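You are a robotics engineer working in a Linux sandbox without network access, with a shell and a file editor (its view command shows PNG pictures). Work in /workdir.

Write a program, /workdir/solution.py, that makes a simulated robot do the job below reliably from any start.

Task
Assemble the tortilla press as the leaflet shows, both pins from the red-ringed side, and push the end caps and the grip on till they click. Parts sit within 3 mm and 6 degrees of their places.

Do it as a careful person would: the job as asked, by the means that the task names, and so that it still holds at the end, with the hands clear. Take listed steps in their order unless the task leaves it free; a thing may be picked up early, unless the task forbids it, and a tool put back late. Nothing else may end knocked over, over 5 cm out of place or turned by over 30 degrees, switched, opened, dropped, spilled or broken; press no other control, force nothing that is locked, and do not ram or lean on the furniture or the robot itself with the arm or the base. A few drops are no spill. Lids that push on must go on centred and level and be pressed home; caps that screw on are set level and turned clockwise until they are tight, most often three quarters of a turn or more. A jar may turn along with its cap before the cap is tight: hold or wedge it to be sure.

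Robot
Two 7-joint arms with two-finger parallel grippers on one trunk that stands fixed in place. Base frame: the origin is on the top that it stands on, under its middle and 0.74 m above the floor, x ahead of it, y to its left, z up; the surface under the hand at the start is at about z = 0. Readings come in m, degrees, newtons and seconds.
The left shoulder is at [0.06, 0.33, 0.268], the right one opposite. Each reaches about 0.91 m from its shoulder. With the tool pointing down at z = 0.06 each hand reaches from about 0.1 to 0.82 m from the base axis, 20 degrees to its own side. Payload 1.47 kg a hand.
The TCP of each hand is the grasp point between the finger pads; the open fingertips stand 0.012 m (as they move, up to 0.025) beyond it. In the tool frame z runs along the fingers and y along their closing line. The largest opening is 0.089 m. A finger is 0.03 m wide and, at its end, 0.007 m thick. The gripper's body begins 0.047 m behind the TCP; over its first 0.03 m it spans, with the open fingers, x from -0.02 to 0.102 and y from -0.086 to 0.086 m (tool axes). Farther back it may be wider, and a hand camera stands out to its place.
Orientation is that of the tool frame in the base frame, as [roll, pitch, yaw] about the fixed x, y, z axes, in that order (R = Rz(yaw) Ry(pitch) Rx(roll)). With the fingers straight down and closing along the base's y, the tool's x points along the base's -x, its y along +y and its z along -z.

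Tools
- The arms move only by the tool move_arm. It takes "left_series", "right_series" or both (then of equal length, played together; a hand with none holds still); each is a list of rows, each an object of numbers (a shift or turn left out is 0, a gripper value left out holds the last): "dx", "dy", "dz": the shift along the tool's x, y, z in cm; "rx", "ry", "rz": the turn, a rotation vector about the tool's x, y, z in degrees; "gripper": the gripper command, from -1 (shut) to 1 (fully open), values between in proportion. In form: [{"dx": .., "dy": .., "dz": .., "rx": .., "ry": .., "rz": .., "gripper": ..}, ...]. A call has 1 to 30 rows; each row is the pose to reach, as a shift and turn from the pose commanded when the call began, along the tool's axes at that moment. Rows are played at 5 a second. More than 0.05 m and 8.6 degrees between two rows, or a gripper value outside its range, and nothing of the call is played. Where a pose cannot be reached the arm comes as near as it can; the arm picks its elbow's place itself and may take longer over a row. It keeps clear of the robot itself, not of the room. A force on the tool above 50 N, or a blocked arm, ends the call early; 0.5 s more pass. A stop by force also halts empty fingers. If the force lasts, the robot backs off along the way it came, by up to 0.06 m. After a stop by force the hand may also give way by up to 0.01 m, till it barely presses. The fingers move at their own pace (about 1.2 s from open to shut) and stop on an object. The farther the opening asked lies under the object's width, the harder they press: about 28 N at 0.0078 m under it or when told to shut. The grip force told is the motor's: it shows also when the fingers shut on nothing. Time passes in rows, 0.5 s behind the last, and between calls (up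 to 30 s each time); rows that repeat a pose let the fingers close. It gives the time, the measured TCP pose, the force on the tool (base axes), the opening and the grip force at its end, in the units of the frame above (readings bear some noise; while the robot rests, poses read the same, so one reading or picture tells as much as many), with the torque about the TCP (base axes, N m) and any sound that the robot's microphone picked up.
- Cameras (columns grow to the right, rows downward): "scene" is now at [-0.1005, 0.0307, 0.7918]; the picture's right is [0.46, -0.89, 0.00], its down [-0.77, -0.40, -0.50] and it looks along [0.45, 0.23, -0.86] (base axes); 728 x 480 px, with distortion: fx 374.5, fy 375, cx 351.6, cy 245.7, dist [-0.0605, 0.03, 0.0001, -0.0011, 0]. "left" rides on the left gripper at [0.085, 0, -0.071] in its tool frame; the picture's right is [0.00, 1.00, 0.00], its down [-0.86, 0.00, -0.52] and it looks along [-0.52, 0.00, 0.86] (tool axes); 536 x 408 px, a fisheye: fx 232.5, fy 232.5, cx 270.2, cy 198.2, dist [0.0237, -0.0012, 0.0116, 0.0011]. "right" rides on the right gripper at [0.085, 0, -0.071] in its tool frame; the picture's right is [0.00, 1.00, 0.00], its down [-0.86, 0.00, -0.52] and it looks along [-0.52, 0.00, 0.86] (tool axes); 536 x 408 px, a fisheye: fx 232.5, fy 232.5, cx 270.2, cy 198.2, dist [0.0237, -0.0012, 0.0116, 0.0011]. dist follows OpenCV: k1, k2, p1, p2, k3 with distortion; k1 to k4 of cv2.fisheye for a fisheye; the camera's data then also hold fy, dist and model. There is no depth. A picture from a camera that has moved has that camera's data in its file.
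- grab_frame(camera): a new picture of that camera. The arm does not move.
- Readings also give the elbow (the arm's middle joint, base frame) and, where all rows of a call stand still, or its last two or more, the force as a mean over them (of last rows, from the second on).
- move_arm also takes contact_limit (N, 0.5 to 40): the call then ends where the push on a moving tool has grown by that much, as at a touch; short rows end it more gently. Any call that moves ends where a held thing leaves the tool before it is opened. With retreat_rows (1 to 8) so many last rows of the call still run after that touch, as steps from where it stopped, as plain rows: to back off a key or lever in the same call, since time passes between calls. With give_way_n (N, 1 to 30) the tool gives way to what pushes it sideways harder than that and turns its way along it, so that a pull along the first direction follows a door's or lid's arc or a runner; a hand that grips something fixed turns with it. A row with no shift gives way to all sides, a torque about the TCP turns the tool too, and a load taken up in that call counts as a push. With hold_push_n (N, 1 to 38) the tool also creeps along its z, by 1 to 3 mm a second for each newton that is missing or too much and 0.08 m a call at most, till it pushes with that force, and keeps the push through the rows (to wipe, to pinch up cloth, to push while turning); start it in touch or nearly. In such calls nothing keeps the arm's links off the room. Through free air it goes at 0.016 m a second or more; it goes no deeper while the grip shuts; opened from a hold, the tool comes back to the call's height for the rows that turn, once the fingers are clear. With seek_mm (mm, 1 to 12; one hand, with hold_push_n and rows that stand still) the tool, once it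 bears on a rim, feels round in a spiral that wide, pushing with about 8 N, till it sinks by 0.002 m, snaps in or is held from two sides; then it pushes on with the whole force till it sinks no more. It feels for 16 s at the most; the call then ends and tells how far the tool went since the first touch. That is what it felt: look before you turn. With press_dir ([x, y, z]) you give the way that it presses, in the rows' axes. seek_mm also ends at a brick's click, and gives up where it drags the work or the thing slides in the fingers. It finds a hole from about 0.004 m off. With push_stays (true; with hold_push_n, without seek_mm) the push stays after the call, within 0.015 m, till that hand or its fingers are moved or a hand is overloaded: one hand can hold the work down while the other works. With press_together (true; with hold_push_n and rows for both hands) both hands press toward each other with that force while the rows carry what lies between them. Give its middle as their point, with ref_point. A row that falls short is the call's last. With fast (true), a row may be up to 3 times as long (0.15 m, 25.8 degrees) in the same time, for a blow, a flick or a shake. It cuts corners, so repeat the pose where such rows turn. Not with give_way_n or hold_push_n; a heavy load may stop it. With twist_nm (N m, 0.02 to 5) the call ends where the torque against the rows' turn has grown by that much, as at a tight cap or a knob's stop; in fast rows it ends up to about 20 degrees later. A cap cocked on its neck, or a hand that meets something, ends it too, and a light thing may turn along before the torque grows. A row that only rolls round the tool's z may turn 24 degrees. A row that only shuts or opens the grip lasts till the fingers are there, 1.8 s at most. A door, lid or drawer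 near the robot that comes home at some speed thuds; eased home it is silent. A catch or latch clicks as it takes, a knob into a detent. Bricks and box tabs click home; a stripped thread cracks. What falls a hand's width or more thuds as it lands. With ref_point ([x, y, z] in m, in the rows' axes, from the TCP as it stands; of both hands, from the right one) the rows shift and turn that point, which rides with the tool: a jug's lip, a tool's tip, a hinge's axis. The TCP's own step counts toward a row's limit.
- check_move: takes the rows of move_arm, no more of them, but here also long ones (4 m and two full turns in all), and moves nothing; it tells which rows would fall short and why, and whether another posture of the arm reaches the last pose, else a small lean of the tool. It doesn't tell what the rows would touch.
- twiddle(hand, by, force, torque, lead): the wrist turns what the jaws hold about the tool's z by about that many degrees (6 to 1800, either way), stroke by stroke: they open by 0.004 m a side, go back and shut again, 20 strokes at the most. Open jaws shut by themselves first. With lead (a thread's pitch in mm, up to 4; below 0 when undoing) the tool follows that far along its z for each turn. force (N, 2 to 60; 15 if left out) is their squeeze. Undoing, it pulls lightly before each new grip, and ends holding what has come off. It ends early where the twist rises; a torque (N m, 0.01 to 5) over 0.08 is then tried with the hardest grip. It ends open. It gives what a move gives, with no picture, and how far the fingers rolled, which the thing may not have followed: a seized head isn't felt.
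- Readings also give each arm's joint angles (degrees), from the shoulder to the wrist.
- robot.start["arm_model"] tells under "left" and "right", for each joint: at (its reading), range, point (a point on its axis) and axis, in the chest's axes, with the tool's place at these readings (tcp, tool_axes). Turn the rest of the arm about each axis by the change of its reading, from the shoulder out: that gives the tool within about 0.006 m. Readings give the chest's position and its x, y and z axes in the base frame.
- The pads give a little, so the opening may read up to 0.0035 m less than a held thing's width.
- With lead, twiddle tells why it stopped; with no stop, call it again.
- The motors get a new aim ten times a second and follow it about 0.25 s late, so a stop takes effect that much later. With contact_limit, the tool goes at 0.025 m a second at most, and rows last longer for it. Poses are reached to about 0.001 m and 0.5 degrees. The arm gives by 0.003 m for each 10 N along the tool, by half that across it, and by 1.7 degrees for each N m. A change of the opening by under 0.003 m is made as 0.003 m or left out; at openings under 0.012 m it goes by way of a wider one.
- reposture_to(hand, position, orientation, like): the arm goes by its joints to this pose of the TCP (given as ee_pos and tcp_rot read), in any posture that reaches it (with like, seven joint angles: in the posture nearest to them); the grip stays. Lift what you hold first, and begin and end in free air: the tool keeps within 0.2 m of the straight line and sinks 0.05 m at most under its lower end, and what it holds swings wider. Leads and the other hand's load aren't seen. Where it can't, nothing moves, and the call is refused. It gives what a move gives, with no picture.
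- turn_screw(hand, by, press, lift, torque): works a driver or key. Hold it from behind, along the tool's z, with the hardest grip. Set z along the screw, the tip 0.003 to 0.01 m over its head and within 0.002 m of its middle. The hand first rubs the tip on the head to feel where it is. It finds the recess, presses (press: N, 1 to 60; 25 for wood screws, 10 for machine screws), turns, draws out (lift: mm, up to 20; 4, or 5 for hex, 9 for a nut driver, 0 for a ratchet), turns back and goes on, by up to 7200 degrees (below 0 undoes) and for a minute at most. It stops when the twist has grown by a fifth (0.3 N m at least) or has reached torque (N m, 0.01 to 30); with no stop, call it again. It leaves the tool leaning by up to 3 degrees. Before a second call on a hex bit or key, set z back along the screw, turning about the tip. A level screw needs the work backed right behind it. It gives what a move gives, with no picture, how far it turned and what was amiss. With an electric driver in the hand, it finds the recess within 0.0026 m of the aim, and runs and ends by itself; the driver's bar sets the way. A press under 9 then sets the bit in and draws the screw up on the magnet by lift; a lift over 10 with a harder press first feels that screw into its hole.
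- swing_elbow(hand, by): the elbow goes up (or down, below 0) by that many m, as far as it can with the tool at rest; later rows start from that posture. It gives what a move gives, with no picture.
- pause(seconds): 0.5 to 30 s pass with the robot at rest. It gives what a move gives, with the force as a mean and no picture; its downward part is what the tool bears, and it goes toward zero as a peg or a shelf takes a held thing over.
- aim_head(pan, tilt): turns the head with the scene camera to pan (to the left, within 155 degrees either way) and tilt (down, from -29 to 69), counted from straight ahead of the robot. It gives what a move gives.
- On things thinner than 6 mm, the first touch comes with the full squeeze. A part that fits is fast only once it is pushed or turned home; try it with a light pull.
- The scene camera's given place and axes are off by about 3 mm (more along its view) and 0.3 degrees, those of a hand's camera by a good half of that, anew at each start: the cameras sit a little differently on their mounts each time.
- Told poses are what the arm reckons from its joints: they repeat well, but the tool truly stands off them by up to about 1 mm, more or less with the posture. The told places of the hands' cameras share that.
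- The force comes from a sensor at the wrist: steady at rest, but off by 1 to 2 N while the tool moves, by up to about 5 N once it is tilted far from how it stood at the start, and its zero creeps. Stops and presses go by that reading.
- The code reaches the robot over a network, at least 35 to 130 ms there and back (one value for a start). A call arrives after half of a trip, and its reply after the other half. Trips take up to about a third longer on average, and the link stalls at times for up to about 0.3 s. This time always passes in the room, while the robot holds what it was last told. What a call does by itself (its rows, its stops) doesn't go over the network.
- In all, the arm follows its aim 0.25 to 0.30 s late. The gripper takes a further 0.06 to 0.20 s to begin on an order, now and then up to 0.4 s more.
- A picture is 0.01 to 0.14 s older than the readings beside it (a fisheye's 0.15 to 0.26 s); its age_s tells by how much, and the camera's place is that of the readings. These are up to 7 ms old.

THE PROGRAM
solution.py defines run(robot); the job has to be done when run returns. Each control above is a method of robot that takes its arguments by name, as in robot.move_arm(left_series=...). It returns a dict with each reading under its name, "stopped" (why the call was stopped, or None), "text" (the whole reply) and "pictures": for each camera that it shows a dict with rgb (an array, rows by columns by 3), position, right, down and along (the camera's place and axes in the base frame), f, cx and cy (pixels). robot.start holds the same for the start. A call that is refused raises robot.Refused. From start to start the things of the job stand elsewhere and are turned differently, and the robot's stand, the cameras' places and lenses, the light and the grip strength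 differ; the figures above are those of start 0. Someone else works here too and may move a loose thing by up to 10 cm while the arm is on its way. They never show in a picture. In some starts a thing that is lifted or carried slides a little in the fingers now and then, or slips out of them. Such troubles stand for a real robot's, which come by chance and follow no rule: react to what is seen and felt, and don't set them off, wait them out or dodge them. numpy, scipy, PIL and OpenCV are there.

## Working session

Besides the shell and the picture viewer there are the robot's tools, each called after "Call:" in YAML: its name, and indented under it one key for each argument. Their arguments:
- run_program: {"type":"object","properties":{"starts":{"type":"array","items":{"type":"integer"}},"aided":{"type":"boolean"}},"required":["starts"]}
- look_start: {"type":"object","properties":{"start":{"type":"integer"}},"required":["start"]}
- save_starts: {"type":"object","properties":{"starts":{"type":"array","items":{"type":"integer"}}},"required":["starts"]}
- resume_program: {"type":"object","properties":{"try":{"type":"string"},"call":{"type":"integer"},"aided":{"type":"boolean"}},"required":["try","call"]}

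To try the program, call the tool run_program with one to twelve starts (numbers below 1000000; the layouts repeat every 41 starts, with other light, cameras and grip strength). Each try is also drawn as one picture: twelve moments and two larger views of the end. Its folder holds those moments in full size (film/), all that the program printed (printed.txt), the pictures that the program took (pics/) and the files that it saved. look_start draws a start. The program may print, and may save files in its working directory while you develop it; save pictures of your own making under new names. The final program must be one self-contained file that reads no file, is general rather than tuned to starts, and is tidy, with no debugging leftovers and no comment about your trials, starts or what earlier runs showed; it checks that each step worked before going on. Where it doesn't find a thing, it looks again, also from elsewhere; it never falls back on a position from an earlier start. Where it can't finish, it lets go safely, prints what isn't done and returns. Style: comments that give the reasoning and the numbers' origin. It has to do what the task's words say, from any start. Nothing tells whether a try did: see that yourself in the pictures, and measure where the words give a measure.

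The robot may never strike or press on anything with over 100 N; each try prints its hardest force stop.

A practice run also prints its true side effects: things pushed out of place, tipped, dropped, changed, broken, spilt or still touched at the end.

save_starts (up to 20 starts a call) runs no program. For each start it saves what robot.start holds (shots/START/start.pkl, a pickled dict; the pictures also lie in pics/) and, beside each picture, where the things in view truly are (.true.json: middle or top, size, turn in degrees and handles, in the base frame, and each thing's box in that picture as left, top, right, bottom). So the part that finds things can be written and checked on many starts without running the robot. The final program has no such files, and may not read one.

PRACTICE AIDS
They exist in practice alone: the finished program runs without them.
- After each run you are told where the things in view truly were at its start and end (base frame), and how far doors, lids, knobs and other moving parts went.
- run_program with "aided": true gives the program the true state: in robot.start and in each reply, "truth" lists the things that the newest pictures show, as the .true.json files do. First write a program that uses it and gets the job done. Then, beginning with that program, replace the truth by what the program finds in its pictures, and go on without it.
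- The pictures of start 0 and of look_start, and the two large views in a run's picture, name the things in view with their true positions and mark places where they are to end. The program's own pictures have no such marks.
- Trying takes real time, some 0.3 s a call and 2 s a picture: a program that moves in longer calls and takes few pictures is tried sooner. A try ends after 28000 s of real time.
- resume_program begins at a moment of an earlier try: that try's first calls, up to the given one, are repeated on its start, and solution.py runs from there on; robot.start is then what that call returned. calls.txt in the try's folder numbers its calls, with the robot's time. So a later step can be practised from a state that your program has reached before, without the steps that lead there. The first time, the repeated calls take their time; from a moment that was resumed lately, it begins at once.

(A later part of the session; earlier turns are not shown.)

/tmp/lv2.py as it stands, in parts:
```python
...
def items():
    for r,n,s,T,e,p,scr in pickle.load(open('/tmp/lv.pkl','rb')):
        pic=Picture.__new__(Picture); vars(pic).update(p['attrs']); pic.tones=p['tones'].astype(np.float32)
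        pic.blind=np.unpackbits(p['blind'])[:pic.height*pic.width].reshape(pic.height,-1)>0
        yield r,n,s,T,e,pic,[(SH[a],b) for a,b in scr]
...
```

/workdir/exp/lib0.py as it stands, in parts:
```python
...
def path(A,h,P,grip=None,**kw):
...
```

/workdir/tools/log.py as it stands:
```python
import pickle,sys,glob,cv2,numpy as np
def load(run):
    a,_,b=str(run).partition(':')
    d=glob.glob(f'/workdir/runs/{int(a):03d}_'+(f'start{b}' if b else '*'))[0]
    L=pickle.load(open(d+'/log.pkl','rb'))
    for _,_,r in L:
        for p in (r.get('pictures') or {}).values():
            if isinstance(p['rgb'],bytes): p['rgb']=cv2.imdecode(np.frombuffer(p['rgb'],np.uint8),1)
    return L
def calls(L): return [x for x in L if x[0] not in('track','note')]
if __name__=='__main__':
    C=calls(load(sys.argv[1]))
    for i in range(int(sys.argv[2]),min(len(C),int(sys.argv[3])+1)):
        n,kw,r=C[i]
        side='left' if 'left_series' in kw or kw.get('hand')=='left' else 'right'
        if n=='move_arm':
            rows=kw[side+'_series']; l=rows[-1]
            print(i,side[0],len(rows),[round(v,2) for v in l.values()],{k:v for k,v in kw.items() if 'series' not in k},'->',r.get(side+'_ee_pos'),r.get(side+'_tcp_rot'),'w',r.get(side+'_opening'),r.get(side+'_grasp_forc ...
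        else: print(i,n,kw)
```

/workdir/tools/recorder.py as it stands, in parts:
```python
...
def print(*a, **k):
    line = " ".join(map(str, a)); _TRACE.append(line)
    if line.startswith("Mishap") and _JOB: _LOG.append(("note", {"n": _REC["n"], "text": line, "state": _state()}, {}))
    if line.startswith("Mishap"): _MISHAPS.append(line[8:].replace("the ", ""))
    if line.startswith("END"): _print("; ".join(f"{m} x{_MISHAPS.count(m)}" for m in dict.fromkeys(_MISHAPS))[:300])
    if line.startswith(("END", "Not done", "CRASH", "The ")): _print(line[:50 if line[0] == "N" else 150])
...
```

Call:
run_program:
  starts: [262,263,264,265,266,267,268,269,270,271,272,273]
  aided: true

```text
start 262: the program ran to its end; ended at 492 s after 299 calls; force stops 0; side effects: none; picture: runs/037_start262/film.png
truly, at the start (base frame, m): tortilla press base middle [0.385, 0.039, 0.036], turned 88.0 degrees; press liner middle [0.433, -0.161, 0.011], turned -180.0 degrees; pressing plate middle [0.368, 0.243, 0.013], turned -87.0 degrees; press lever middle [0.345, 0.405, 0.008], turned -92.0 degrees; press pin middle [0.437, -0.339, 0.02], turned -24.0 degrees; press pin middle [0.491, -0.363, 0.02], turned 156.0 degrees; lever grip middle [0.491, 0.496, 0.011], turned -66.0 degrees; end cap middle [0.205, -0.235, 0.01], turned -71.0 degrees; end cap middle [0.254, -0.232, 0.01], turned -105.0 degrees; leaflet middle [0.662, -0.048, 0.133], turned -94.0 degrees; pin rest middle [0.467, -0.345, 0.011], turned -114.0 degrees
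truly, at the end (base frame, m): tortilla press base middle [0.383, 0.038, 0.036], turned 88.0 degrees; press liner middle [0.384, 0.053, 0.035], turned 88.0 degrees; pressing plate middle [0.403, 0.037, 0.041], turned 88.0 degrees; press lever middle [0.381, 0.038, 0.062], turned 88.0 degrees; press pin middle [0.498, 0.035, 0.038], turned 178.0 degrees; press pin middle [0.268, 0.044, 0.062], turned -2.0 degrees; lever grip middle [0.48, 0.036, 0.062], turned 88.0 degrees; end cap middle [0.267, 0.01, 0.062], turned -2.0 degrees; end cap middle [0.497, 0.001, 0.038], turned 178.0 degrees; leaflet middle [0.662, -0.048, 0.133], turned -94.0 degrees; pin rest middle [0.466, -0.345, 0.011], turned -115.0 degrees
truly, parts that move: stove front left knob turns from 180 (shut) to 0 (open) degrees: 180 at the start, 180 to 180 on the way, 180 at the end

END calls=299 t=491.5 cpu=41

start 263: the program ran to its end; ended at 504 s after 312 calls; force stops 0; side effects: none; picture: runs/037_start263/film.png
truly, at the start (base frame, m): tortilla press base middle [0.354, -0.136, 0.036], turned -43.0 degrees; press liner middle [0.479, -0.301, 0.011], turned -124.0 degrees; pressing plate middle [0.207, 0.014, 0.013], turned 138.0 degrees; press lever middle [0.153, 0.142, 0.008], turned -40.0 degrees; press pin middle [0.683, -0.379, 0.02], turned 27.0 degrees; press pin middle [0.735, -0.352, 0.02], turned -153.0 degrees; lever grip middle [0.039, 0.141, 0.011], turned -31.0 degrees; end cap middle [0.529, -0.456, 0.01], turned -27.0 degrees; end cap middle [0.599, -0.494, 0.01], turned -41.0 degrees; leaflet middle [0.602, 0.034, 0.133], turned -48.0 degrees; pin rest middle [0.706, -0.359, 0.011], turned -63.0 degrees
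truly, at the end (base frame, m): tortilla press base middle [0.357, -0.132, 0.036], turned -43.0 degrees; press liner middle [0.369, -0.143, 0.035], turned -43.0 degrees; pressing plate middle [0.344, -0.147, 0.041], turned -43.0 degrees; press lever middle [0.358, -0.132, 0.062], turned -43.0 degrees; press pin middle [0.28, -0.217, 0.038], turned 47.0 degrees; press pin middle [0.437, -0.05, 0.062], turned -133.0 degrees; lever grip middle [0.291, -0.204, 0.062], turned -43.0 degrees; end cap middle [0.412, -0.027, 0.062], turned -133.0 degrees; end cap middle [0.255, -0.194, 0.038], turned -133.0 degrees; leaflet middle [0.602, 0.034, 0.133], turned -48.0 degrees; pin rest middle [0.706, -0.359, 0.011], turned -63.0 degrees
truly, parts that move: stove front left knob turns from 180 (shut) to 0 (open) degrees: 180 at the start, 180 to 180 on the way, 180 at the end

END calls=312 t=504.1 cpu=43

start 264: the program ran to its end; ended at 492 s after 297 calls; force stops 0; side effects: none; picture: runs/037_start264/film.png
truly, at the start (base frame, m): tortilla press base middle [0.305, 0.262, 0.036], turned -103.0 degrees; press liner middle [0.293, 0.036, 0.011], turned 180.0 degrees; pressing plate middle [0.356, 0.485, 0.013], turned 88.0 degrees; press lever middle [0.333, 0.609, 0.008], turned -89.0 degrees; press pin middle [0.391, -0.106, 0.02], turned 11.0 degrees; press pin middle [0.449, -0.095, 0.02], turned -169.0 degrees; lever grip middle [0.293, 0.679, 0.011], turned -98.0 degrees; end cap middle [0.096, -0.079, 0.01], turned -98.0 degrees; end cap middle [0.214, -0.141, 0.01], turned -87.0 degrees; pin rest middle [0.419, -0.095, 0.011], turned -79.0 degrees; leaflet middle [0.584, 0.25, 0.133], turned -90.0 degrees
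truly, at the end (base frame, m): tortilla press base middle [0.31, 0.149, 0.036], turned -77.0 degrees; press liner middle [0.313, 0.134, 0.035], turned -77.0 degrees; pressing plate middle [0.29, 0.143, 0.041], turned -77.0 degrees; press lever middle [0.311, 0.149, 0.062], turned -77.0 degrees; press pin middle [0.198, 0.121, 0.039], turned 13.0 degrees; press pin middle [0.422, 0.173, 0.061], turned -167.0 degrees; lever grip middle [0.214, 0.126, 0.062], turned -77.0 degrees; end cap middle [0.415, 0.206, 0.061], turned -167.0 degrees; end cap middle [0.19, 0.154, 0.039], turned 13.0 degrees; leaflet middle [0.584, 0.25, 0.133], turned -90.0 degrees; pin rest middle [0.418, -0.095, 0.011], turned -80.0 degrees
truly, parts that move: stove front left knob turns from 180 (shut) to 0 (open) degrees: 180 at the start, 180 to 180 on the way, 180 at the end

END calls=297 t=492.0 cpu=52

start 265: the program ran to its end; ended at 501 s after 307 calls; force stops 0; side effects: none; picture: runs/037_start265/film.png
truly, at the start (base frame, m): tortilla press base middle [0.311, 0.24, 0.036], turned -85.0 degrees; press liner middle [0.289, 0.04, 0.011], turned -180.0 degrees; pressing plate middle [0.272, 0.46, 0.013], turned 77.0 degrees; press lever middle [0.372, 0.598, 0.008], turned -95.0 degrees; press pin middle [0.429, -0.106, 0.02], turned -31.0 degrees; press pin middle [0.48, -0.137, 0.02], turned 149.0 degrees; lever grip middle [0.394, 0.673, 0.011], turned -112.0 degrees; end cap middle [0.151, -0.099, 0.01], turned -69.0 degrees; end cap middle [0.135, -0.017, 0.01], turned -109.0 degrees; pin rest middle [0.458, -0.116, 0.011], turned -121.0 degrees; leaflet middle [0.573, 0.287, 0.133], turned -89.0 degrees
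truly, at the end (base frame, m): tortilla press base middle [0.315, 0.205, 0.036], turned -57.0 degrees; press liner middle [0.323, 0.192, 0.035], turned -57.0 degrees; pressing plate middle [0.297, 0.194, 0.041], turned -56.0 degrees; press lever middle [0.315, 0.206, 0.062], turned -57.0 degrees; press pin middle [0.219, 0.141, 0.039], turned 33.0 degrees; press pin middle [0.411, 0.267, 0.062], turned -144.0 degrees; lever grip middle [0.232, 0.152, 0.062], turned -57.0 degrees; end cap middle [0.201, 0.169, 0.039], turned 32.0 degrees; end cap middle [0.392, 0.295, 0.062], turned -141.0 degrees; leaflet middle [0.573, 0.287, 0.133], turned -89.0 degrees; pin rest middle [0.457, -0.116, 0.011], turned -121.0 degrees
truly, parts that move: stove front left knob turns from 180 (shut) to 0 (open) degrees: 180 at the start, 180 to 180 on the way, 180 at the end

END calls=307 t=501.4 cpu=58

start 266: the program ran to its end; ended at 486 s after 270 calls; force stops 0; side effects: none; picture: runs/037_start266/film.png
truly, at the start (base frame, m): tortilla press base middle [0.252, -0.21, 0.036], turned -95.0 degrees; press liner middle [0.255, -0.415, 0.011], turned 176.0 degrees; pressing plate middle [0.218, 0.011, 0.013], turned -2.0 degrees; press lever middle [0.253, 0.154, 0.008], turned -96.0 degrees; press pin middle [0.378, -0.571, 0.02], turned 6.0 degrees; press pin middle [0.436, -0.564, 0.02], turned -173.0 degrees; lever grip middle [0.306, 0.213, 0.011], turned -91.0 degrees; end cap middle [0.228, -0.566, 0.01], turned -55.0 degrees; end cap middle [0.288, -0.595, 0.01], turned -122.0 degrees; stove front left knob middle [0.036, -0.935, 0.117], turned to 180.0 degrees (shut 180.0, open 0.0); leaflet middle [0.496, -0.116, 0.133], turned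 -90.0 degrees
truly, at the end (base frame, m): tortilla press base middle [0.257, -0.176, 0.036], turned -123.0 degrees; press liner middle [0.247, -0.19, 0.035], turned -122.0 degrees; pressing plate middle [0.239, -0.165, 0.041], turned -123.0 degrees; press lever middle [0.258, -0.176, 0.062], turned -123.0 degrees; press pin middle [0.353, -0.238, 0.061], turned -32.0 degrees; press pin middle [0.159, -0.115, 0.039], turned 148.0 degrees; lever grip middle [0.175, -0.122, 0.062], turned -123.0 degrees; end cap middle [0.371, -0.21, 0.061], turned 147.0 degrees; end cap middle [0.177, -0.086, 0.039], turned -32.0 degrees; leaflet middle [0.496, -0.116, 0.133], turned -90.0 degrees
truly, parts that move: stove front left knob turns from 180 (shut) to 0 (open) degrees: 180 at the start, 180 to 180 on the way, 180 at the end

END calls=270 t=485.3 cpu=50

start 267: the program ran to its end; ended at 519 s after 361 calls; force stops 0; side effects: none; picture: runs/037_start267/film.png
truly, at the start (base frame, m): tortilla press base middle [0.373, -0.151, 0.036], turned -43.0 degrees; press liner middle [0.529, -0.263, 0.011], turned -135.0 degrees; pressing plate middle [0.249, 0.041, 0.013], turned 47.0 degrees; press lever middle [0.169, 0.19, 0.008], turned -50.0 degrees; press pin middle [0.682, -0.343, 0.02], turned 42.0 degrees; press pin middle [0.725, -0.303, 0.02], turned -137.0 degrees; lever grip middle [0.032, 0.156, 0.011], turned -15.0 degrees; end cap middle [0.384, -0.387, 0.01], turned -76.0 degrees; end cap middle [0.528, -0.485, 0.01], turned -32.0 degrees; leaflet middle [0.64, -0.007, 0.133], turned -49.0 degrees; pin rest middle [0.699, -0.318, 0.011], turned -47.0 degrees
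truly, at the end (base frame, m): tortilla press base middle [0.375, -0.148, 0.036], turned -44.0 degrees; press liner middle [0.386, -0.16, 0.035], turned -43.0 degrees; pressing plate middle [0.361, -0.163, 0.041], turned -44.0 degrees; press lever middle [0.376, -0.147, 0.062], turned -43.0 degrees; press pin middle [0.296, -0.232, 0.038], turned 46.0 degrees; press pin middle [0.456, -0.066, 0.062], turned -133.0 degrees; lever grip middle [0.309, -0.219, 0.062], turned -43.0 degrees; end cap middle [0.272, -0.209, 0.038], turned -134.0 degrees; end cap middle [0.431, -0.043, 0.062], turned 46.0 degrees; leaflet middle [0.64, -0.007, 0.133], turned -49.0 degrees; pin rest middle [0.699, -0.318, 0.011], turned -48.0 degrees
truly, parts that move: stove front left knob turns from 180 (shut) to 0 (open) degrees: 180 at the start, 180 to 180 on the way, 180 at the end
lever slipped out of fingers x1; left elbow came too near wall x1
END calls=361 t=519.2 cpu=43

start 268: the program ran to its end; ended at 403 s after 248 calls; force stops 0; side effects: none; picture: runs/037_start268/film.png
truly, at the start (base frame, m): tortilla press base middle [0.44, -0.161, 0.036], turned -90.0 degrees; press liner middle [0.426, -0.364, 0.011], turned -177.0 degrees; pressing plate middle [0.431, 0.05, 0.013], turned -99.0 degrees; press lever middle [0.317, 0.195, 0.008], turned -90.0 degrees; press pin middle [0.408, -0.541, 0.02], turned 22.0 degrees; press pin middle [0.463, -0.519, 0.02], turned -158.0 degrees; lever grip middle [0.318, 0.274, 0.011], turned -77.0 degrees; end cap middle [0.295, -0.383, 0.01], turned -113.0 degrees; end cap middle [0.278, -0.453, 0.01], turned -114.0 degrees; stove front left knob middle [0.186, -0.885, 0.117], turned to 180.0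 degrees (shut 180.0, open 0.0); leaflet middle [0.684, -0.15, 0.133], turned -90.0 degrees; pin rest middle [0.433, -0.524, 0.011], turned -68.0 degrees
truly, at the end (base frame, m): tortilla press base middle [0.447, -0.161, 0.036], turned -89.0 degrees; press liner middle [0.447, -0.177, 0.035], turned -89.0 degrees; pressing plate middle [0.427, -0.161, 0.041], turned -89.0 degrees; press lever middle [0.448, -0.161, 0.062], turned -89.0 degrees; press pin middle [0.332, -0.164, 0.038], turned 1.0 degrees; press pin middle [0.562, -0.161, 0.062], turned -179.0 degrees; lever grip middle [0.349, -0.162, 0.062], turned -89.0 degrees; end cap middle [0.561, -0.127, 0.062], turned -179.0 degrees; end cap middle [0.331, -0.13, 0.038], turned -179.0 degrees; leaflet middle [0.684, -0.15, 0.133], turned -90.0 degrees; pin rest middle [0.432, -0.524, 0.011], turned -68.0 degrees
truly, parts that move: stove front left knob turns from 180 (shut) to 0 (open) degrees: 180 at the start, 180 to 180 on the way, 180 at the end

END calls=248 t=402.7 cpu=35

start 269: the program ran to its end; ended at 492 s after 293 calls; force stops 0; side effects: none; picture: runs/037_start269/film.png
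truly, at the start (base frame, m): tortilla press base middle [0.262, 0.253, 0.036], turned -94.0 degrees; press liner middle [0.276, 0.053, 0.011], turned -174.0 degrees; pressing plate middle [0.204, 0.479, 0.013], turned -90.0 degrees; press lever middle [0.198, 0.597, 0.008], turned -90.0 degrees; press pin middle [0.439, -0.069, 0.02], turned 18.0 degrees; press pin middle [0.495, -0.051, 0.02], turned -162.0 degrees; lever grip middle [0.398, 0.671, 0.011], turned -86.0 degrees; end cap middle [0.128, -0.029, 0.01], turned -68.0 degrees; end cap middle [0.238, -0.152, 0.01], turned -90.0 degrees; pin rest middle [0.465, -0.054, 0.011], turned -72.0 degrees; leaflet middle [0.552, 0.364, 0.133], turned -86.0 degrees
truly, at the end (base frame, m): tortilla press base middle [0.305, 0.138, 0.036], turned -80.0 degrees; press liner middle [0.307, 0.123, 0.035], turned -81.0 degrees; pressing plate middle [0.284, 0.136, 0.041], turned -80.0 degrees; press lever middle [0.306, 0.138, 0.062], turned -81.0 degrees; press pin middle [0.192, 0.118, 0.039], turned 9.0 degrees; press pin middle [0.418, 0.156, 0.061], turned -170.0 degrees; lever grip middle [0.208, 0.122, 0.062], turned -81.0 degrees; end cap middle [0.413, 0.19, 0.061], turned 10.0 degrees; end cap middle [0.186, 0.151, 0.039], turned 7.0 degrees; leaflet middle [0.552, 0.364, 0.133], turned -86.0 degrees; pin rest middle [0.465, -0.054, 0.011], turned -72.0 degrees
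truly, parts that move: stove front left knob turns from 180 (shut) to 0 (open) degrees: 180 at the start, 180 to 180 on the way, 180 at the end
plate isn't quite in its place x1
END calls=293 t=492.2 cpu=53

start 270: the program ran to its end; ended at 485 s after 285 calls; force stops 0; side effects: none; picture: runs/037_start270/film.png
truly, at the start (base frame, m): tortilla press base middle [0.301, 0.246, 0.036], turned -90.0 degrees; press liner middle [0.267, 0.037, 0.011], turned 176.0 degrees; pressing plate middle [0.358, 0.46, 0.013], turned -85.0 degrees; press lever middle [0.345, 0.62, 0.008], turned -90.0 degrees; press pin middle [0.346, -0.157, 0.02], turned 35.0 degrees; press pin middle [0.395, -0.123, 0.02], turned -145.0 degrees; lever grip middle [0.287, 0.672, 0.011], turned -114.0 degrees; end cap middle [0.25, -0.088, 0.01], turned -106.0 degrees; end cap middle [0.212, -0.174, 0.01], turned -89.0 degrees; leaflet middle [0.584, 0.25, 0.133], turned -90.0 degrees; pin rest middle [0.367, -0.134, 0.011], turned -55.0 degrees
truly, at the end (base frame, m): tortilla press base middle [0.348, 0.088, 0.036], turned -92.0 degrees; press liner middle [0.346, 0.073, 0.035], turned -93.0 degrees; pressing plate middle [0.327, 0.089, 0.041], turned -92.0 degrees; press lever middle [0.348, 0.088, 0.062], turned -93.0 degrees; press pin middle [0.232, 0.091, 0.039], turned -3.0 degrees; press pin middle [0.462, 0.082, 0.061], turned 178.0 degrees; lever grip middle [0.25, 0.093, 0.062], turned -93.0 degrees; end cap middle [0.464, 0.115, 0.061], turned 177.0 degrees; end cap middle [0.234, 0.125, 0.039], turned -3.0 degrees; pin rest middle [0.366, -0.135, 0.011], turned -55.0 degrees; leaflet middle [0.584, 0.25, 0.133], turned -90.0 degrees

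END calls=285 t=484.9 cpu=47

start 271: the program ran to its end; ended at 455 s after 296 calls; force stops 0; side effects: none; picture: runs/037_start271/film.png
truly, at the start (base frame, m): tortilla press base middle [0.389, -0.116, 0.036], turned -43.0 degrees; press liner middle [0.488, -0.306, 0.011], turned -132.0 degrees; pressing plate middle [0.212, 0.037, 0.013], turned -47.0 degrees; press lever middle [0.178, 0.186, 0.008], turned -46.0 degrees; press pin middle [0.692, -0.332, 0.02], turned 69.0 degrees; press pin middle [0.713, -0.277, 0.02], turned -111.0 degrees; lever grip middle [0.077, 0.162, 0.011], turned -47.0 degrees; end cap middle [0.529, -0.464, 0.01], turned -9.0 degrees; end cap middle [0.592, -0.435, 0.01], turned -61.0 degrees; leaflet middle [0.613, 0.058, 0.133], turned -46.0 degrees; pin rest middle [0.697, -0.302, 0.011], turned -21.0 degrees
truly, at the end (base frame, m): tortilla press base middle [0.39, -0.114, 0.036], turned -43.0 degrees; press liner middle [0.401, -0.125, 0.035], turned -43.0 degrees; pressing plate middle [0.376, -0.129, 0.041], turned -43.0 degrees; press lever middle [0.391, -0.113, 0.062], turned -43.0 degrees; press pin middle [0.312, -0.198, 0.038], turned 47.0 degrees; press pin middle [0.47, -0.032, 0.062], turned -133.0 degrees; lever grip middle [0.323, -0.185, 0.062], turned -43.0 degrees; end cap middle [0.446, -0.009, 0.062], turned -133.0 degrees; end cap middle [0.287, -0.175, 0.038], turned -134.0 degrees; leaflet middle [0.613, 0.058, 0.133], turned -46.0 degrees; pin rest middle [0.696, -0.303, 0.011], turned -21.0 degrees
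truly, parts that move: stove front left knob turns from 180 (shut) to 0 (open) degrees: 180 at the start, 180 to 180 on the way, 180 at the end

END calls=296 t=455.2 cpu=41

start 272: the program ran to its end; ended at 508 s after 292 calls; force stops 0; side effects: none; picture: runs/037_start272/film.png
truly, at the start (base frame, m): tortilla press base middle [0.276, 0.236, 0.036], turned -88.0 degrees; press liner middle [0.296, 0.042, 0.011], turned 177.0 degrees; pressing plate middle [0.25, 0.473, 0.013], turned 0.0 degrees; press lever middle [0.259, 0.616, 0.008], turned -87.0 degrees; press pin middle [0.299, -0.108, 0.02], turned -31.0 degrees; press pin middle [0.35, -0.139, 0.02], turned 149.0 degrees; lever grip middle [0.225, 0.703, 0.011], turned -103.0 degrees; end cap middle [0.163, 0.03, 0.01], turned -97.0 degrees; end cap middle [0.188, -0.14, 0.01], turned -102.0 degrees; leaflet middle [0.573, 0.317, 0.133], turned -88.0 degrees; pin rest middle [0.328, -0.118, 0.011], turned -121.0 degrees
truly, at the end (base frame, m): tortilla press base middle [0.321, 0.161, 0.036], turned -74.0 degrees; press liner middle [0.325, 0.146, 0.035], turned -74.0 degrees; pressing plate middle [0.302, 0.156, 0.041], turned -74.0 degrees; press lever middle [0.323, 0.161, 0.062], turned -74.0 degrees; press pin middle [0.211, 0.128, 0.038], turned 16.0 degrees; press pin middle [0.432, 0.191, 0.061], turned -164.0 degrees; lever grip middle [0.228, 0.133, 0.062], turned -74.0 degrees; end cap middle [0.423, 0.223, 0.061], turned 16.0 degrees; end cap middle [0.202, 0.16, 0.038], turned 16.0 degrees; pin rest middle [0.328, -0.118, 0.011], turned -121.0 degrees; leaflet middle [0.573, 0.317, 0.133], turned -88.0 degrees
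truly, parts that move: stove front left knob turns from 180 (shut) to 0 (open) degrees: 180 at the start, 180 to 180 on the way, 180 at the end

END calls=292 t=507.9 cpu=51

start 273: the program ran to its end; ended at 508 s after 317 calls; force stops 0; side effects: none; picture: runs/037_start273/film.png
truly, at the start (base frame, m): tortilla press base middle [0.368, 0.123, 0.036], turned -133.0 degrees; press liner middle [0.236, -0.027, 0.011], turned 132.0 degrees; pressing plate middle [0.503, 0.293, 0.013], turned -134.0 degrees; press lever middle [0.554, 0.459, 0.008], turned -137.0 degrees; press pin middle [0.101, -0.163, 0.02], turned -45.0 degrees; press pin middle [0.143, -0.204, 0.02], turned 136.0 degrees; lever grip middle [0.696, 0.447, 0.011], turned -165.0 degrees; end cap middle [0.166, -0.123, 0.01], turned -138.0 degrees; end cap middle [0.123, -0.085, 0.01], turned -112.0 degrees; leaflet middle [0.581, -0.034, 0.133], turned -131.0 degrees; pin rest middle [0.127, -0.179, 0.011], turned -134.0 degrees
truly, at the end (base frame, m): tortilla press base middle [0.37, 0.121, 0.036], turned -133.0 degrees; press liner middle [0.36, 0.11, 0.035], turned -133.0 degrees; pressing plate middle [0.356, 0.135, 0.041], turned -133.0 degrees; press lever middle [0.372, 0.12, 0.062], turned 47.0 degrees; press pin middle [0.286, 0.199, 0.038], turned -43.0 degrees; press pin middle [0.453, 0.041, 0.062], turned 137.0 degrees; lever grip middle [0.3, 0.187, 0.062], turned -133.0 degrees; end cap middle [0.476, 0.065, 0.062], turned 139.0 degrees; end cap middle [0.309, 0.223, 0.038], turned -41.0 degrees; leaflet middle [0.581, -0.034, 0.133], turned -131.0 degrees; pin rest middle [0.126, -0.178, 0.011], turned -134.0 degrees
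truly, parts that move: stove front left knob turns from 180 (shut) to 0 (open) degrees: 180 at the start, 180 to 180 on the way, 180 at the end
lever slipped out of fingers x1
END calls=317 t=508.3 cpu=45
```

```bash
cd /workdir && export OMP_NUM_THREADS=1 OPENBLAS_NUM_THREADS=1 && python3 tools/score.py 37; sed -n 36,46p src/c_parts.py; grep -n -B6 -A22 "slipped" runs/037_start273/trace.txt | cut -c1-140;  python3 - <<'EOF'
import sys; sys.path.insert(0,'/workdir/tools')
from log import *
C=calls(load('37:273')); last=None
for n,(name,kw,r) in enumerate(C):
    for x in r.get('truth') or []:
        if x['name']=='press lever':
            k=(x['yaw']//20,x['tilt']//10,round(x['centre'][2],2)>0.015)
            if k!=last: print(n,{a:b for a,b in x.items() if a not in('name','box')})
            last=k
EOF
```

```text
037_262 liner(-1.5 -0.5 0|0) plate(-0.3 -0.0 0|0) lever(-0.1 -0.0 0|0) grip(1.4 -0.0 0|0) pin 0 pin 1 cap 0 cap -0 
037_263 liner(-0.2 0.1 0|0) plate(0.7 0.2 0|0) lever(0.7 -1.3 0|0) grip(0.8 -0.7 0|0) pin 1 pin 2 cap 1 cap 0 
037_264 liner(-1.2 -0.5 0|0) plate(1.3 -0.8 0|0) lever(0.2 -1.0 0|0) grip(0.8 -1.7 0|0) pin 1 pin 1 cap 1 cap 1 
037_265 liner(-1.2 -0.4 0|0) plate(-0.6 -1.1 0|1) lever(-0.8 -1.5 0|0) grip(-0.8 -1.5 0|0) pin 0 pin -1 cap 1 cap -1 
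037_266 liner(0.7 -0.8 0|1) plate(0.6 -1.1 0|0) lever(-0.5 -1.2 0|0) grip(-0.6 -1.2 0|0) pin -1 pin 1 cap -1 cap 1 
037_267 liner(-0.3 -1.0 0|1) plate(0.3 -0.5 0|0) lever(0.0 -0.6 0|1) grip(1.8 0.1 0|1) pin 1 pin 0 cap 1 cap -0 
037_268 liner(-0.5 -0.3 0|0) plate(-0.3 0.0 0|0) lever(0.0 -1.0 0|0) grip(-0.7 -1.0 0|0) pin -0 pin 1 cap 0 cap -1 
037_269 liner(-1.4 -0.6 0|-1) plate(-1.7 -1.0 0|0) lever(0.2 -1.0 0|-1) grip(-1.1 -1.3 0|-1) pin -1 pin 1 cap 0 cap -1 
037_270 liner(-1.4 -1.5 0|-1) plate(-0.3 -1.0 0|0) lever(0.0 -2.0 0|-1) grip(-1.6 -1.1 0|-1) pin 0 pin 1 cap 1 cap -0 
037_271 liner(-1.0 -0.5 0|0) plate(-0.0 -0.5 0|0) lever(0.0 -0.6 0|0) grip(-0.6 -0.6 0|0) pin -1 pin 2 cap 2 cap -1 
037_272 liner(-1.0 -0.3 0|0) plate(-0.4 0.4 0|0) lever(0.6 -0.1 0|0) grip(1.3 -0.1 0|0) pin 0 pin 1 cap 1 cap 1 
037_273 liner(-1.6 0.2 0|0) plate(-0.7 0.2 0|0) lever(-0.6 0.1 0|-180) grip(-0.5 0.8 0|0) pin -1 pin 1 cap 1 cap -0 
PLATE = Shape([lathe("z", (0, 0, 0), [(0, 83.8), (4, 83.8)], "metal", 72),
               box((-7, 7), (-44.4, 59.3), (4, 25), "metal"),
               box((-11.3, 11.3), (-109, -70.2), (2.5, 14.6), "metal"),
               lathe("x", (0, -114.6, 11.5), [(-11.3, 8.6), (-10.3, 9.6), (10.3, 9.6), (11.3, 8.6)], "metal")],
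              (), 2.0)
# The bar's end at the eye is the one crisp edge across the lever, so it counts three times.
LEVER = Shape([box((-5.7, 5.7), (-173.8, -5.3), (-7.5, 7.5), "metal"),
               lathe("x", (0, 0, 0), [(-5.7, 7.4), (-4.9, 8.2), (4.9, 8.2), (5.7, 7.4)], "bright"),
               lathe("y", (0, 0, 0), [(-234, 3.5), (-229.5, 5.5), (-173.8, 5.5)], "metal")],
              mouths((0, 0, 0), ((5.7, 1), (-5.7, -1)), 5) + 2 * mark([(-5, -5.3, 7.5), (5, -5.3, 7.5)], UP), 2.0)
# Seen from above, only the place of the shaft's foot on the head tells a pin's slope, so it too counts three times.
96-   #152 t=242.5 l lim=4 F=[0.2, 0.1, -0.1] w=0.0888 
97-   #153 t=248.1 l lim=None F=[-0.8, 1.0, 3.1] w=0.0813 heard=snap
98-#157 t=252.3 pick lever left lean 0 at (631.2 378.5 8.0 | 0.0 0.0 -136.7)
99-   #161 track lever True 0.94/0.94/0.94 n=171 d=(0.1 0.8 0.0 | 0.0 0.0 -0.1)
100-   #162 t=261.5 l lim=6 F=[0.3, 0.0, -0.2] w=0.0264 
101-   #165 t=265.1 l lim=None F=[0.2, 0.0, -0.4] w=0.0 LEFT
102:Mishap: the lever slipped out of the fingers
103-#165 t=265.1 recover 
104-#167 t=268.2 inspect lever
105-   #169 search lever(647.2 385.7 8.0 | 0.0 0.0 -135.4)
106-#169 t=269.6 pick lever left lean 0 at (647.2 385.7 8.0 | 0.0 0.0 -135.4)
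107-   #171 track lever True 0.45/0.52/0.52/0.33/0.36 n=155 d=(3.0 1.1 0.0 | 0.0 0.0 -0.7)
108-   #172 t=276.5 l lim=6 F=[0.2, -0.1, -0.4] w=0.0256 
109-#175 t=280.1 roll_over left
110-   #184 t=297.2 r lim=6 F=[0.2, -0.1, 0.0] w=0.0316 
111-#188 t=302.9 lay right
112-   #197 track lever held True 0.84/0.84/0.88 n=117 d=(0.3 -0.1 -1.0 | -0.5 -0.0 -0.2)
113-   #198 t=321.1 r lim=4 F=[-0.2, 0.2, -1.0] w=0.012 TOUCH
114-   lowered to 1.7
115-#200 t=323.8 inspect lever
116-   #207 search lever(496.3 328.6 8.0 | 0.0 0.0 0.4)
117-#207 t=333.4 pick lever left lean 0 at (496.3 328.6 8.0 | 0.0 0.0 0.4)
118-   #211 track lever True 0.92/0.92/0.92 n=171 d=(-0.3 1.2 0.0 | 0.0 0.0 -0.1)
119-   #212 t=344.2 l lim=6 F=[0.2, 0.0, -0.2] w=0.026 
120-#215 t=347.8 present left
121-   #220 track lever held True 0.66/0.66/0.73 n=107 d=(0.2 -0.2 1.7 | 1.9 0.0 -0.1)
122-   #220 track base True 0.82/0.82/0.82 n=185 d=(-0.6 -0.3 0.1 | 0.0 0.0 0.1)
123-   #221 t=357.9 l lim=5 F=[0.2, -0.2, -1.3] w=0.012 
124-   #222 track lever held True 0.72/0.72/0.73 n=107 d=(-0.0 0.0 0.2 | 0.2 0.0 0.0)
0 {'centre': [0.554, 0.459, 0.008], 'size': [0.012, 0.016, 0.242], 'yaw': -137.0, 'tilt': 90, 'foot_top_z': [0.0, 0.016]}
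165 {'centre': [0.566, 0.467, 0.006], 'size': [0.012, 0.016, 0.242], 'yaw': 135.0, 'tilt': 90, 'foot_top_z': [0.0, 0.012]}
173 {'centre': [0.565, 0.466, 0.006], 'size': [0.012, 0.016, 0.242], 'yaw': -125.0, 'tilt': 90, 'foot_top_z': [0.0, 0.012]}
174 {'centre': [0.565, 0.466, 0.006], 'size': [0.012, 0.016, 0.242], 'yaw': -148.0, 'tilt': 90, 'foot_top_z': [0.0, 0.012]}
175 {'centre': [0.565, 0.466, 0.051], 'size': [0.012, 0.016, 0.242], 'yaw': -159.0, 'tilt': 90, 'foot_top_z': [0.045, 0.057]}
176 {'centre': [0.52, 0.404, 0.081], 'size': [0.012, 0.016, 0.242], 'yaw': 70.0, 'tilt': 90, 'foot_top_z': [0.072, 0.09]}
177 {'centre': [0.492, 0.357, 0.107], 'size': [0.012, 0.016, 0.242], 'yaw': 90.0, 'tilt': 90, 'foot_top_z': [0.097, 0.118]}
191 {'centre': [0.326, 0.063, 0.329], 'size': [0.012, 0.016, 0.242], 'yaw': 116.0, 'tilt': 90, 'foot_top_z': [0.318, 0.339]}
192 {'centre': [0.338, 0.05, 0.323], 'size': [0.012, 0.016, 0.242], 'yaw': 155.0, 'tilt': 88, 'foot_top_z': [0.31, 0.336]}
193 {'centre': [0.347, 0.039, 0.323], 'size': [0.012, 0.016, 0.242], 'yaw': -179.0, 'tilt': 88, 'foot_top_z': [0.31, 0.335]}
198 {'centre': [0.496, 0.216, 0.009], 'size': [0.012, 0.016, 0.242], 'yaw': -179.0, 'tilt': 89, 'foot_top_z': [0.0, 0.019]}
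199 {'centre': [0.497, 0.215, 0.008], 'size': [0.012, 0.016, 0.242], 'yaw': -180.0, 'tilt': 90, 'foot_top_z': [0.0, 0.016]}
215 {'centre': [0.497, 0.215, 0.053], 'size': [0.012, 0.016, 0.242], 'yaw': -180.0, 'tilt': 90, 'foot_top_z': [0.045, 0.061]}
217 {'centre': [0.454, 0.175, 0.134], 'size': [0.012, 0.016, 0.242], 'yaw': 143.0, 'tilt': 90, 'foot_top_z': [0.126, 0.143]}
218 {'centre': [0.394, 0.138, 0.134], 'size': [0.012, 0.016, 0.242], 'yaw': 84.0, 'tilt': 90, 'foot_top_z': [0.125, 0.143]}
219 {'centre': [0.369, 0.122, 0.091], 'size': [0.012, 0.016, 0.242], 'yaw': 47.0, 'tilt': 92, 'foot_top_z': [0.079, 0.103]}
309 {'centre': [0.372, 0.119, 0.063], 'size': [0.012, 0.016, 0.242], 'yaw': 47.0, 'tilt': 89, 'foot_top_z': [0.054, 0.072]}
310 {'centre': [0.372, 0.12, 0.063], 'size': [0.012, 0.016, 0.242], 'yaw': 47.0, 'tilt': 90, 'foot_top_z': [0.054, 0.072]}
```

```bash
cd /workdir && ls && cat tools/build.py && wc -l src/*.py
```

```text
exp
layouts.txt
pics
runs
shots
solution.py
src
start0
tools
import glob,sys,os
s=''.join(open(f).read() for f in sorted(glob.glob('/workdir/src/*.py')))
if 'final' not in sys.argv:
    for a in sys.argv[1:]: s+=open(f'/workdir/tools/test_{a}.py').read()
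    s+=open('/workdir/tools/recorder.py').read()
open('/workdir/solution.py','w').write(s); compile(s,'solution.py','exec'); print(len(s.splitlines()),'lines')
   118 src/a_geom.py
   117 src/b_solids.py
    60 src/c_parts.py
   198 src/d_camera.py
   104 src/e_search.py
   117 src/f_body.py
   213 src/g_room.py
   282 src/h_arm.py
   236 src/i_plan.py
   373 src/j_sight.py
   448 src/k_job.py
  2266 total
```

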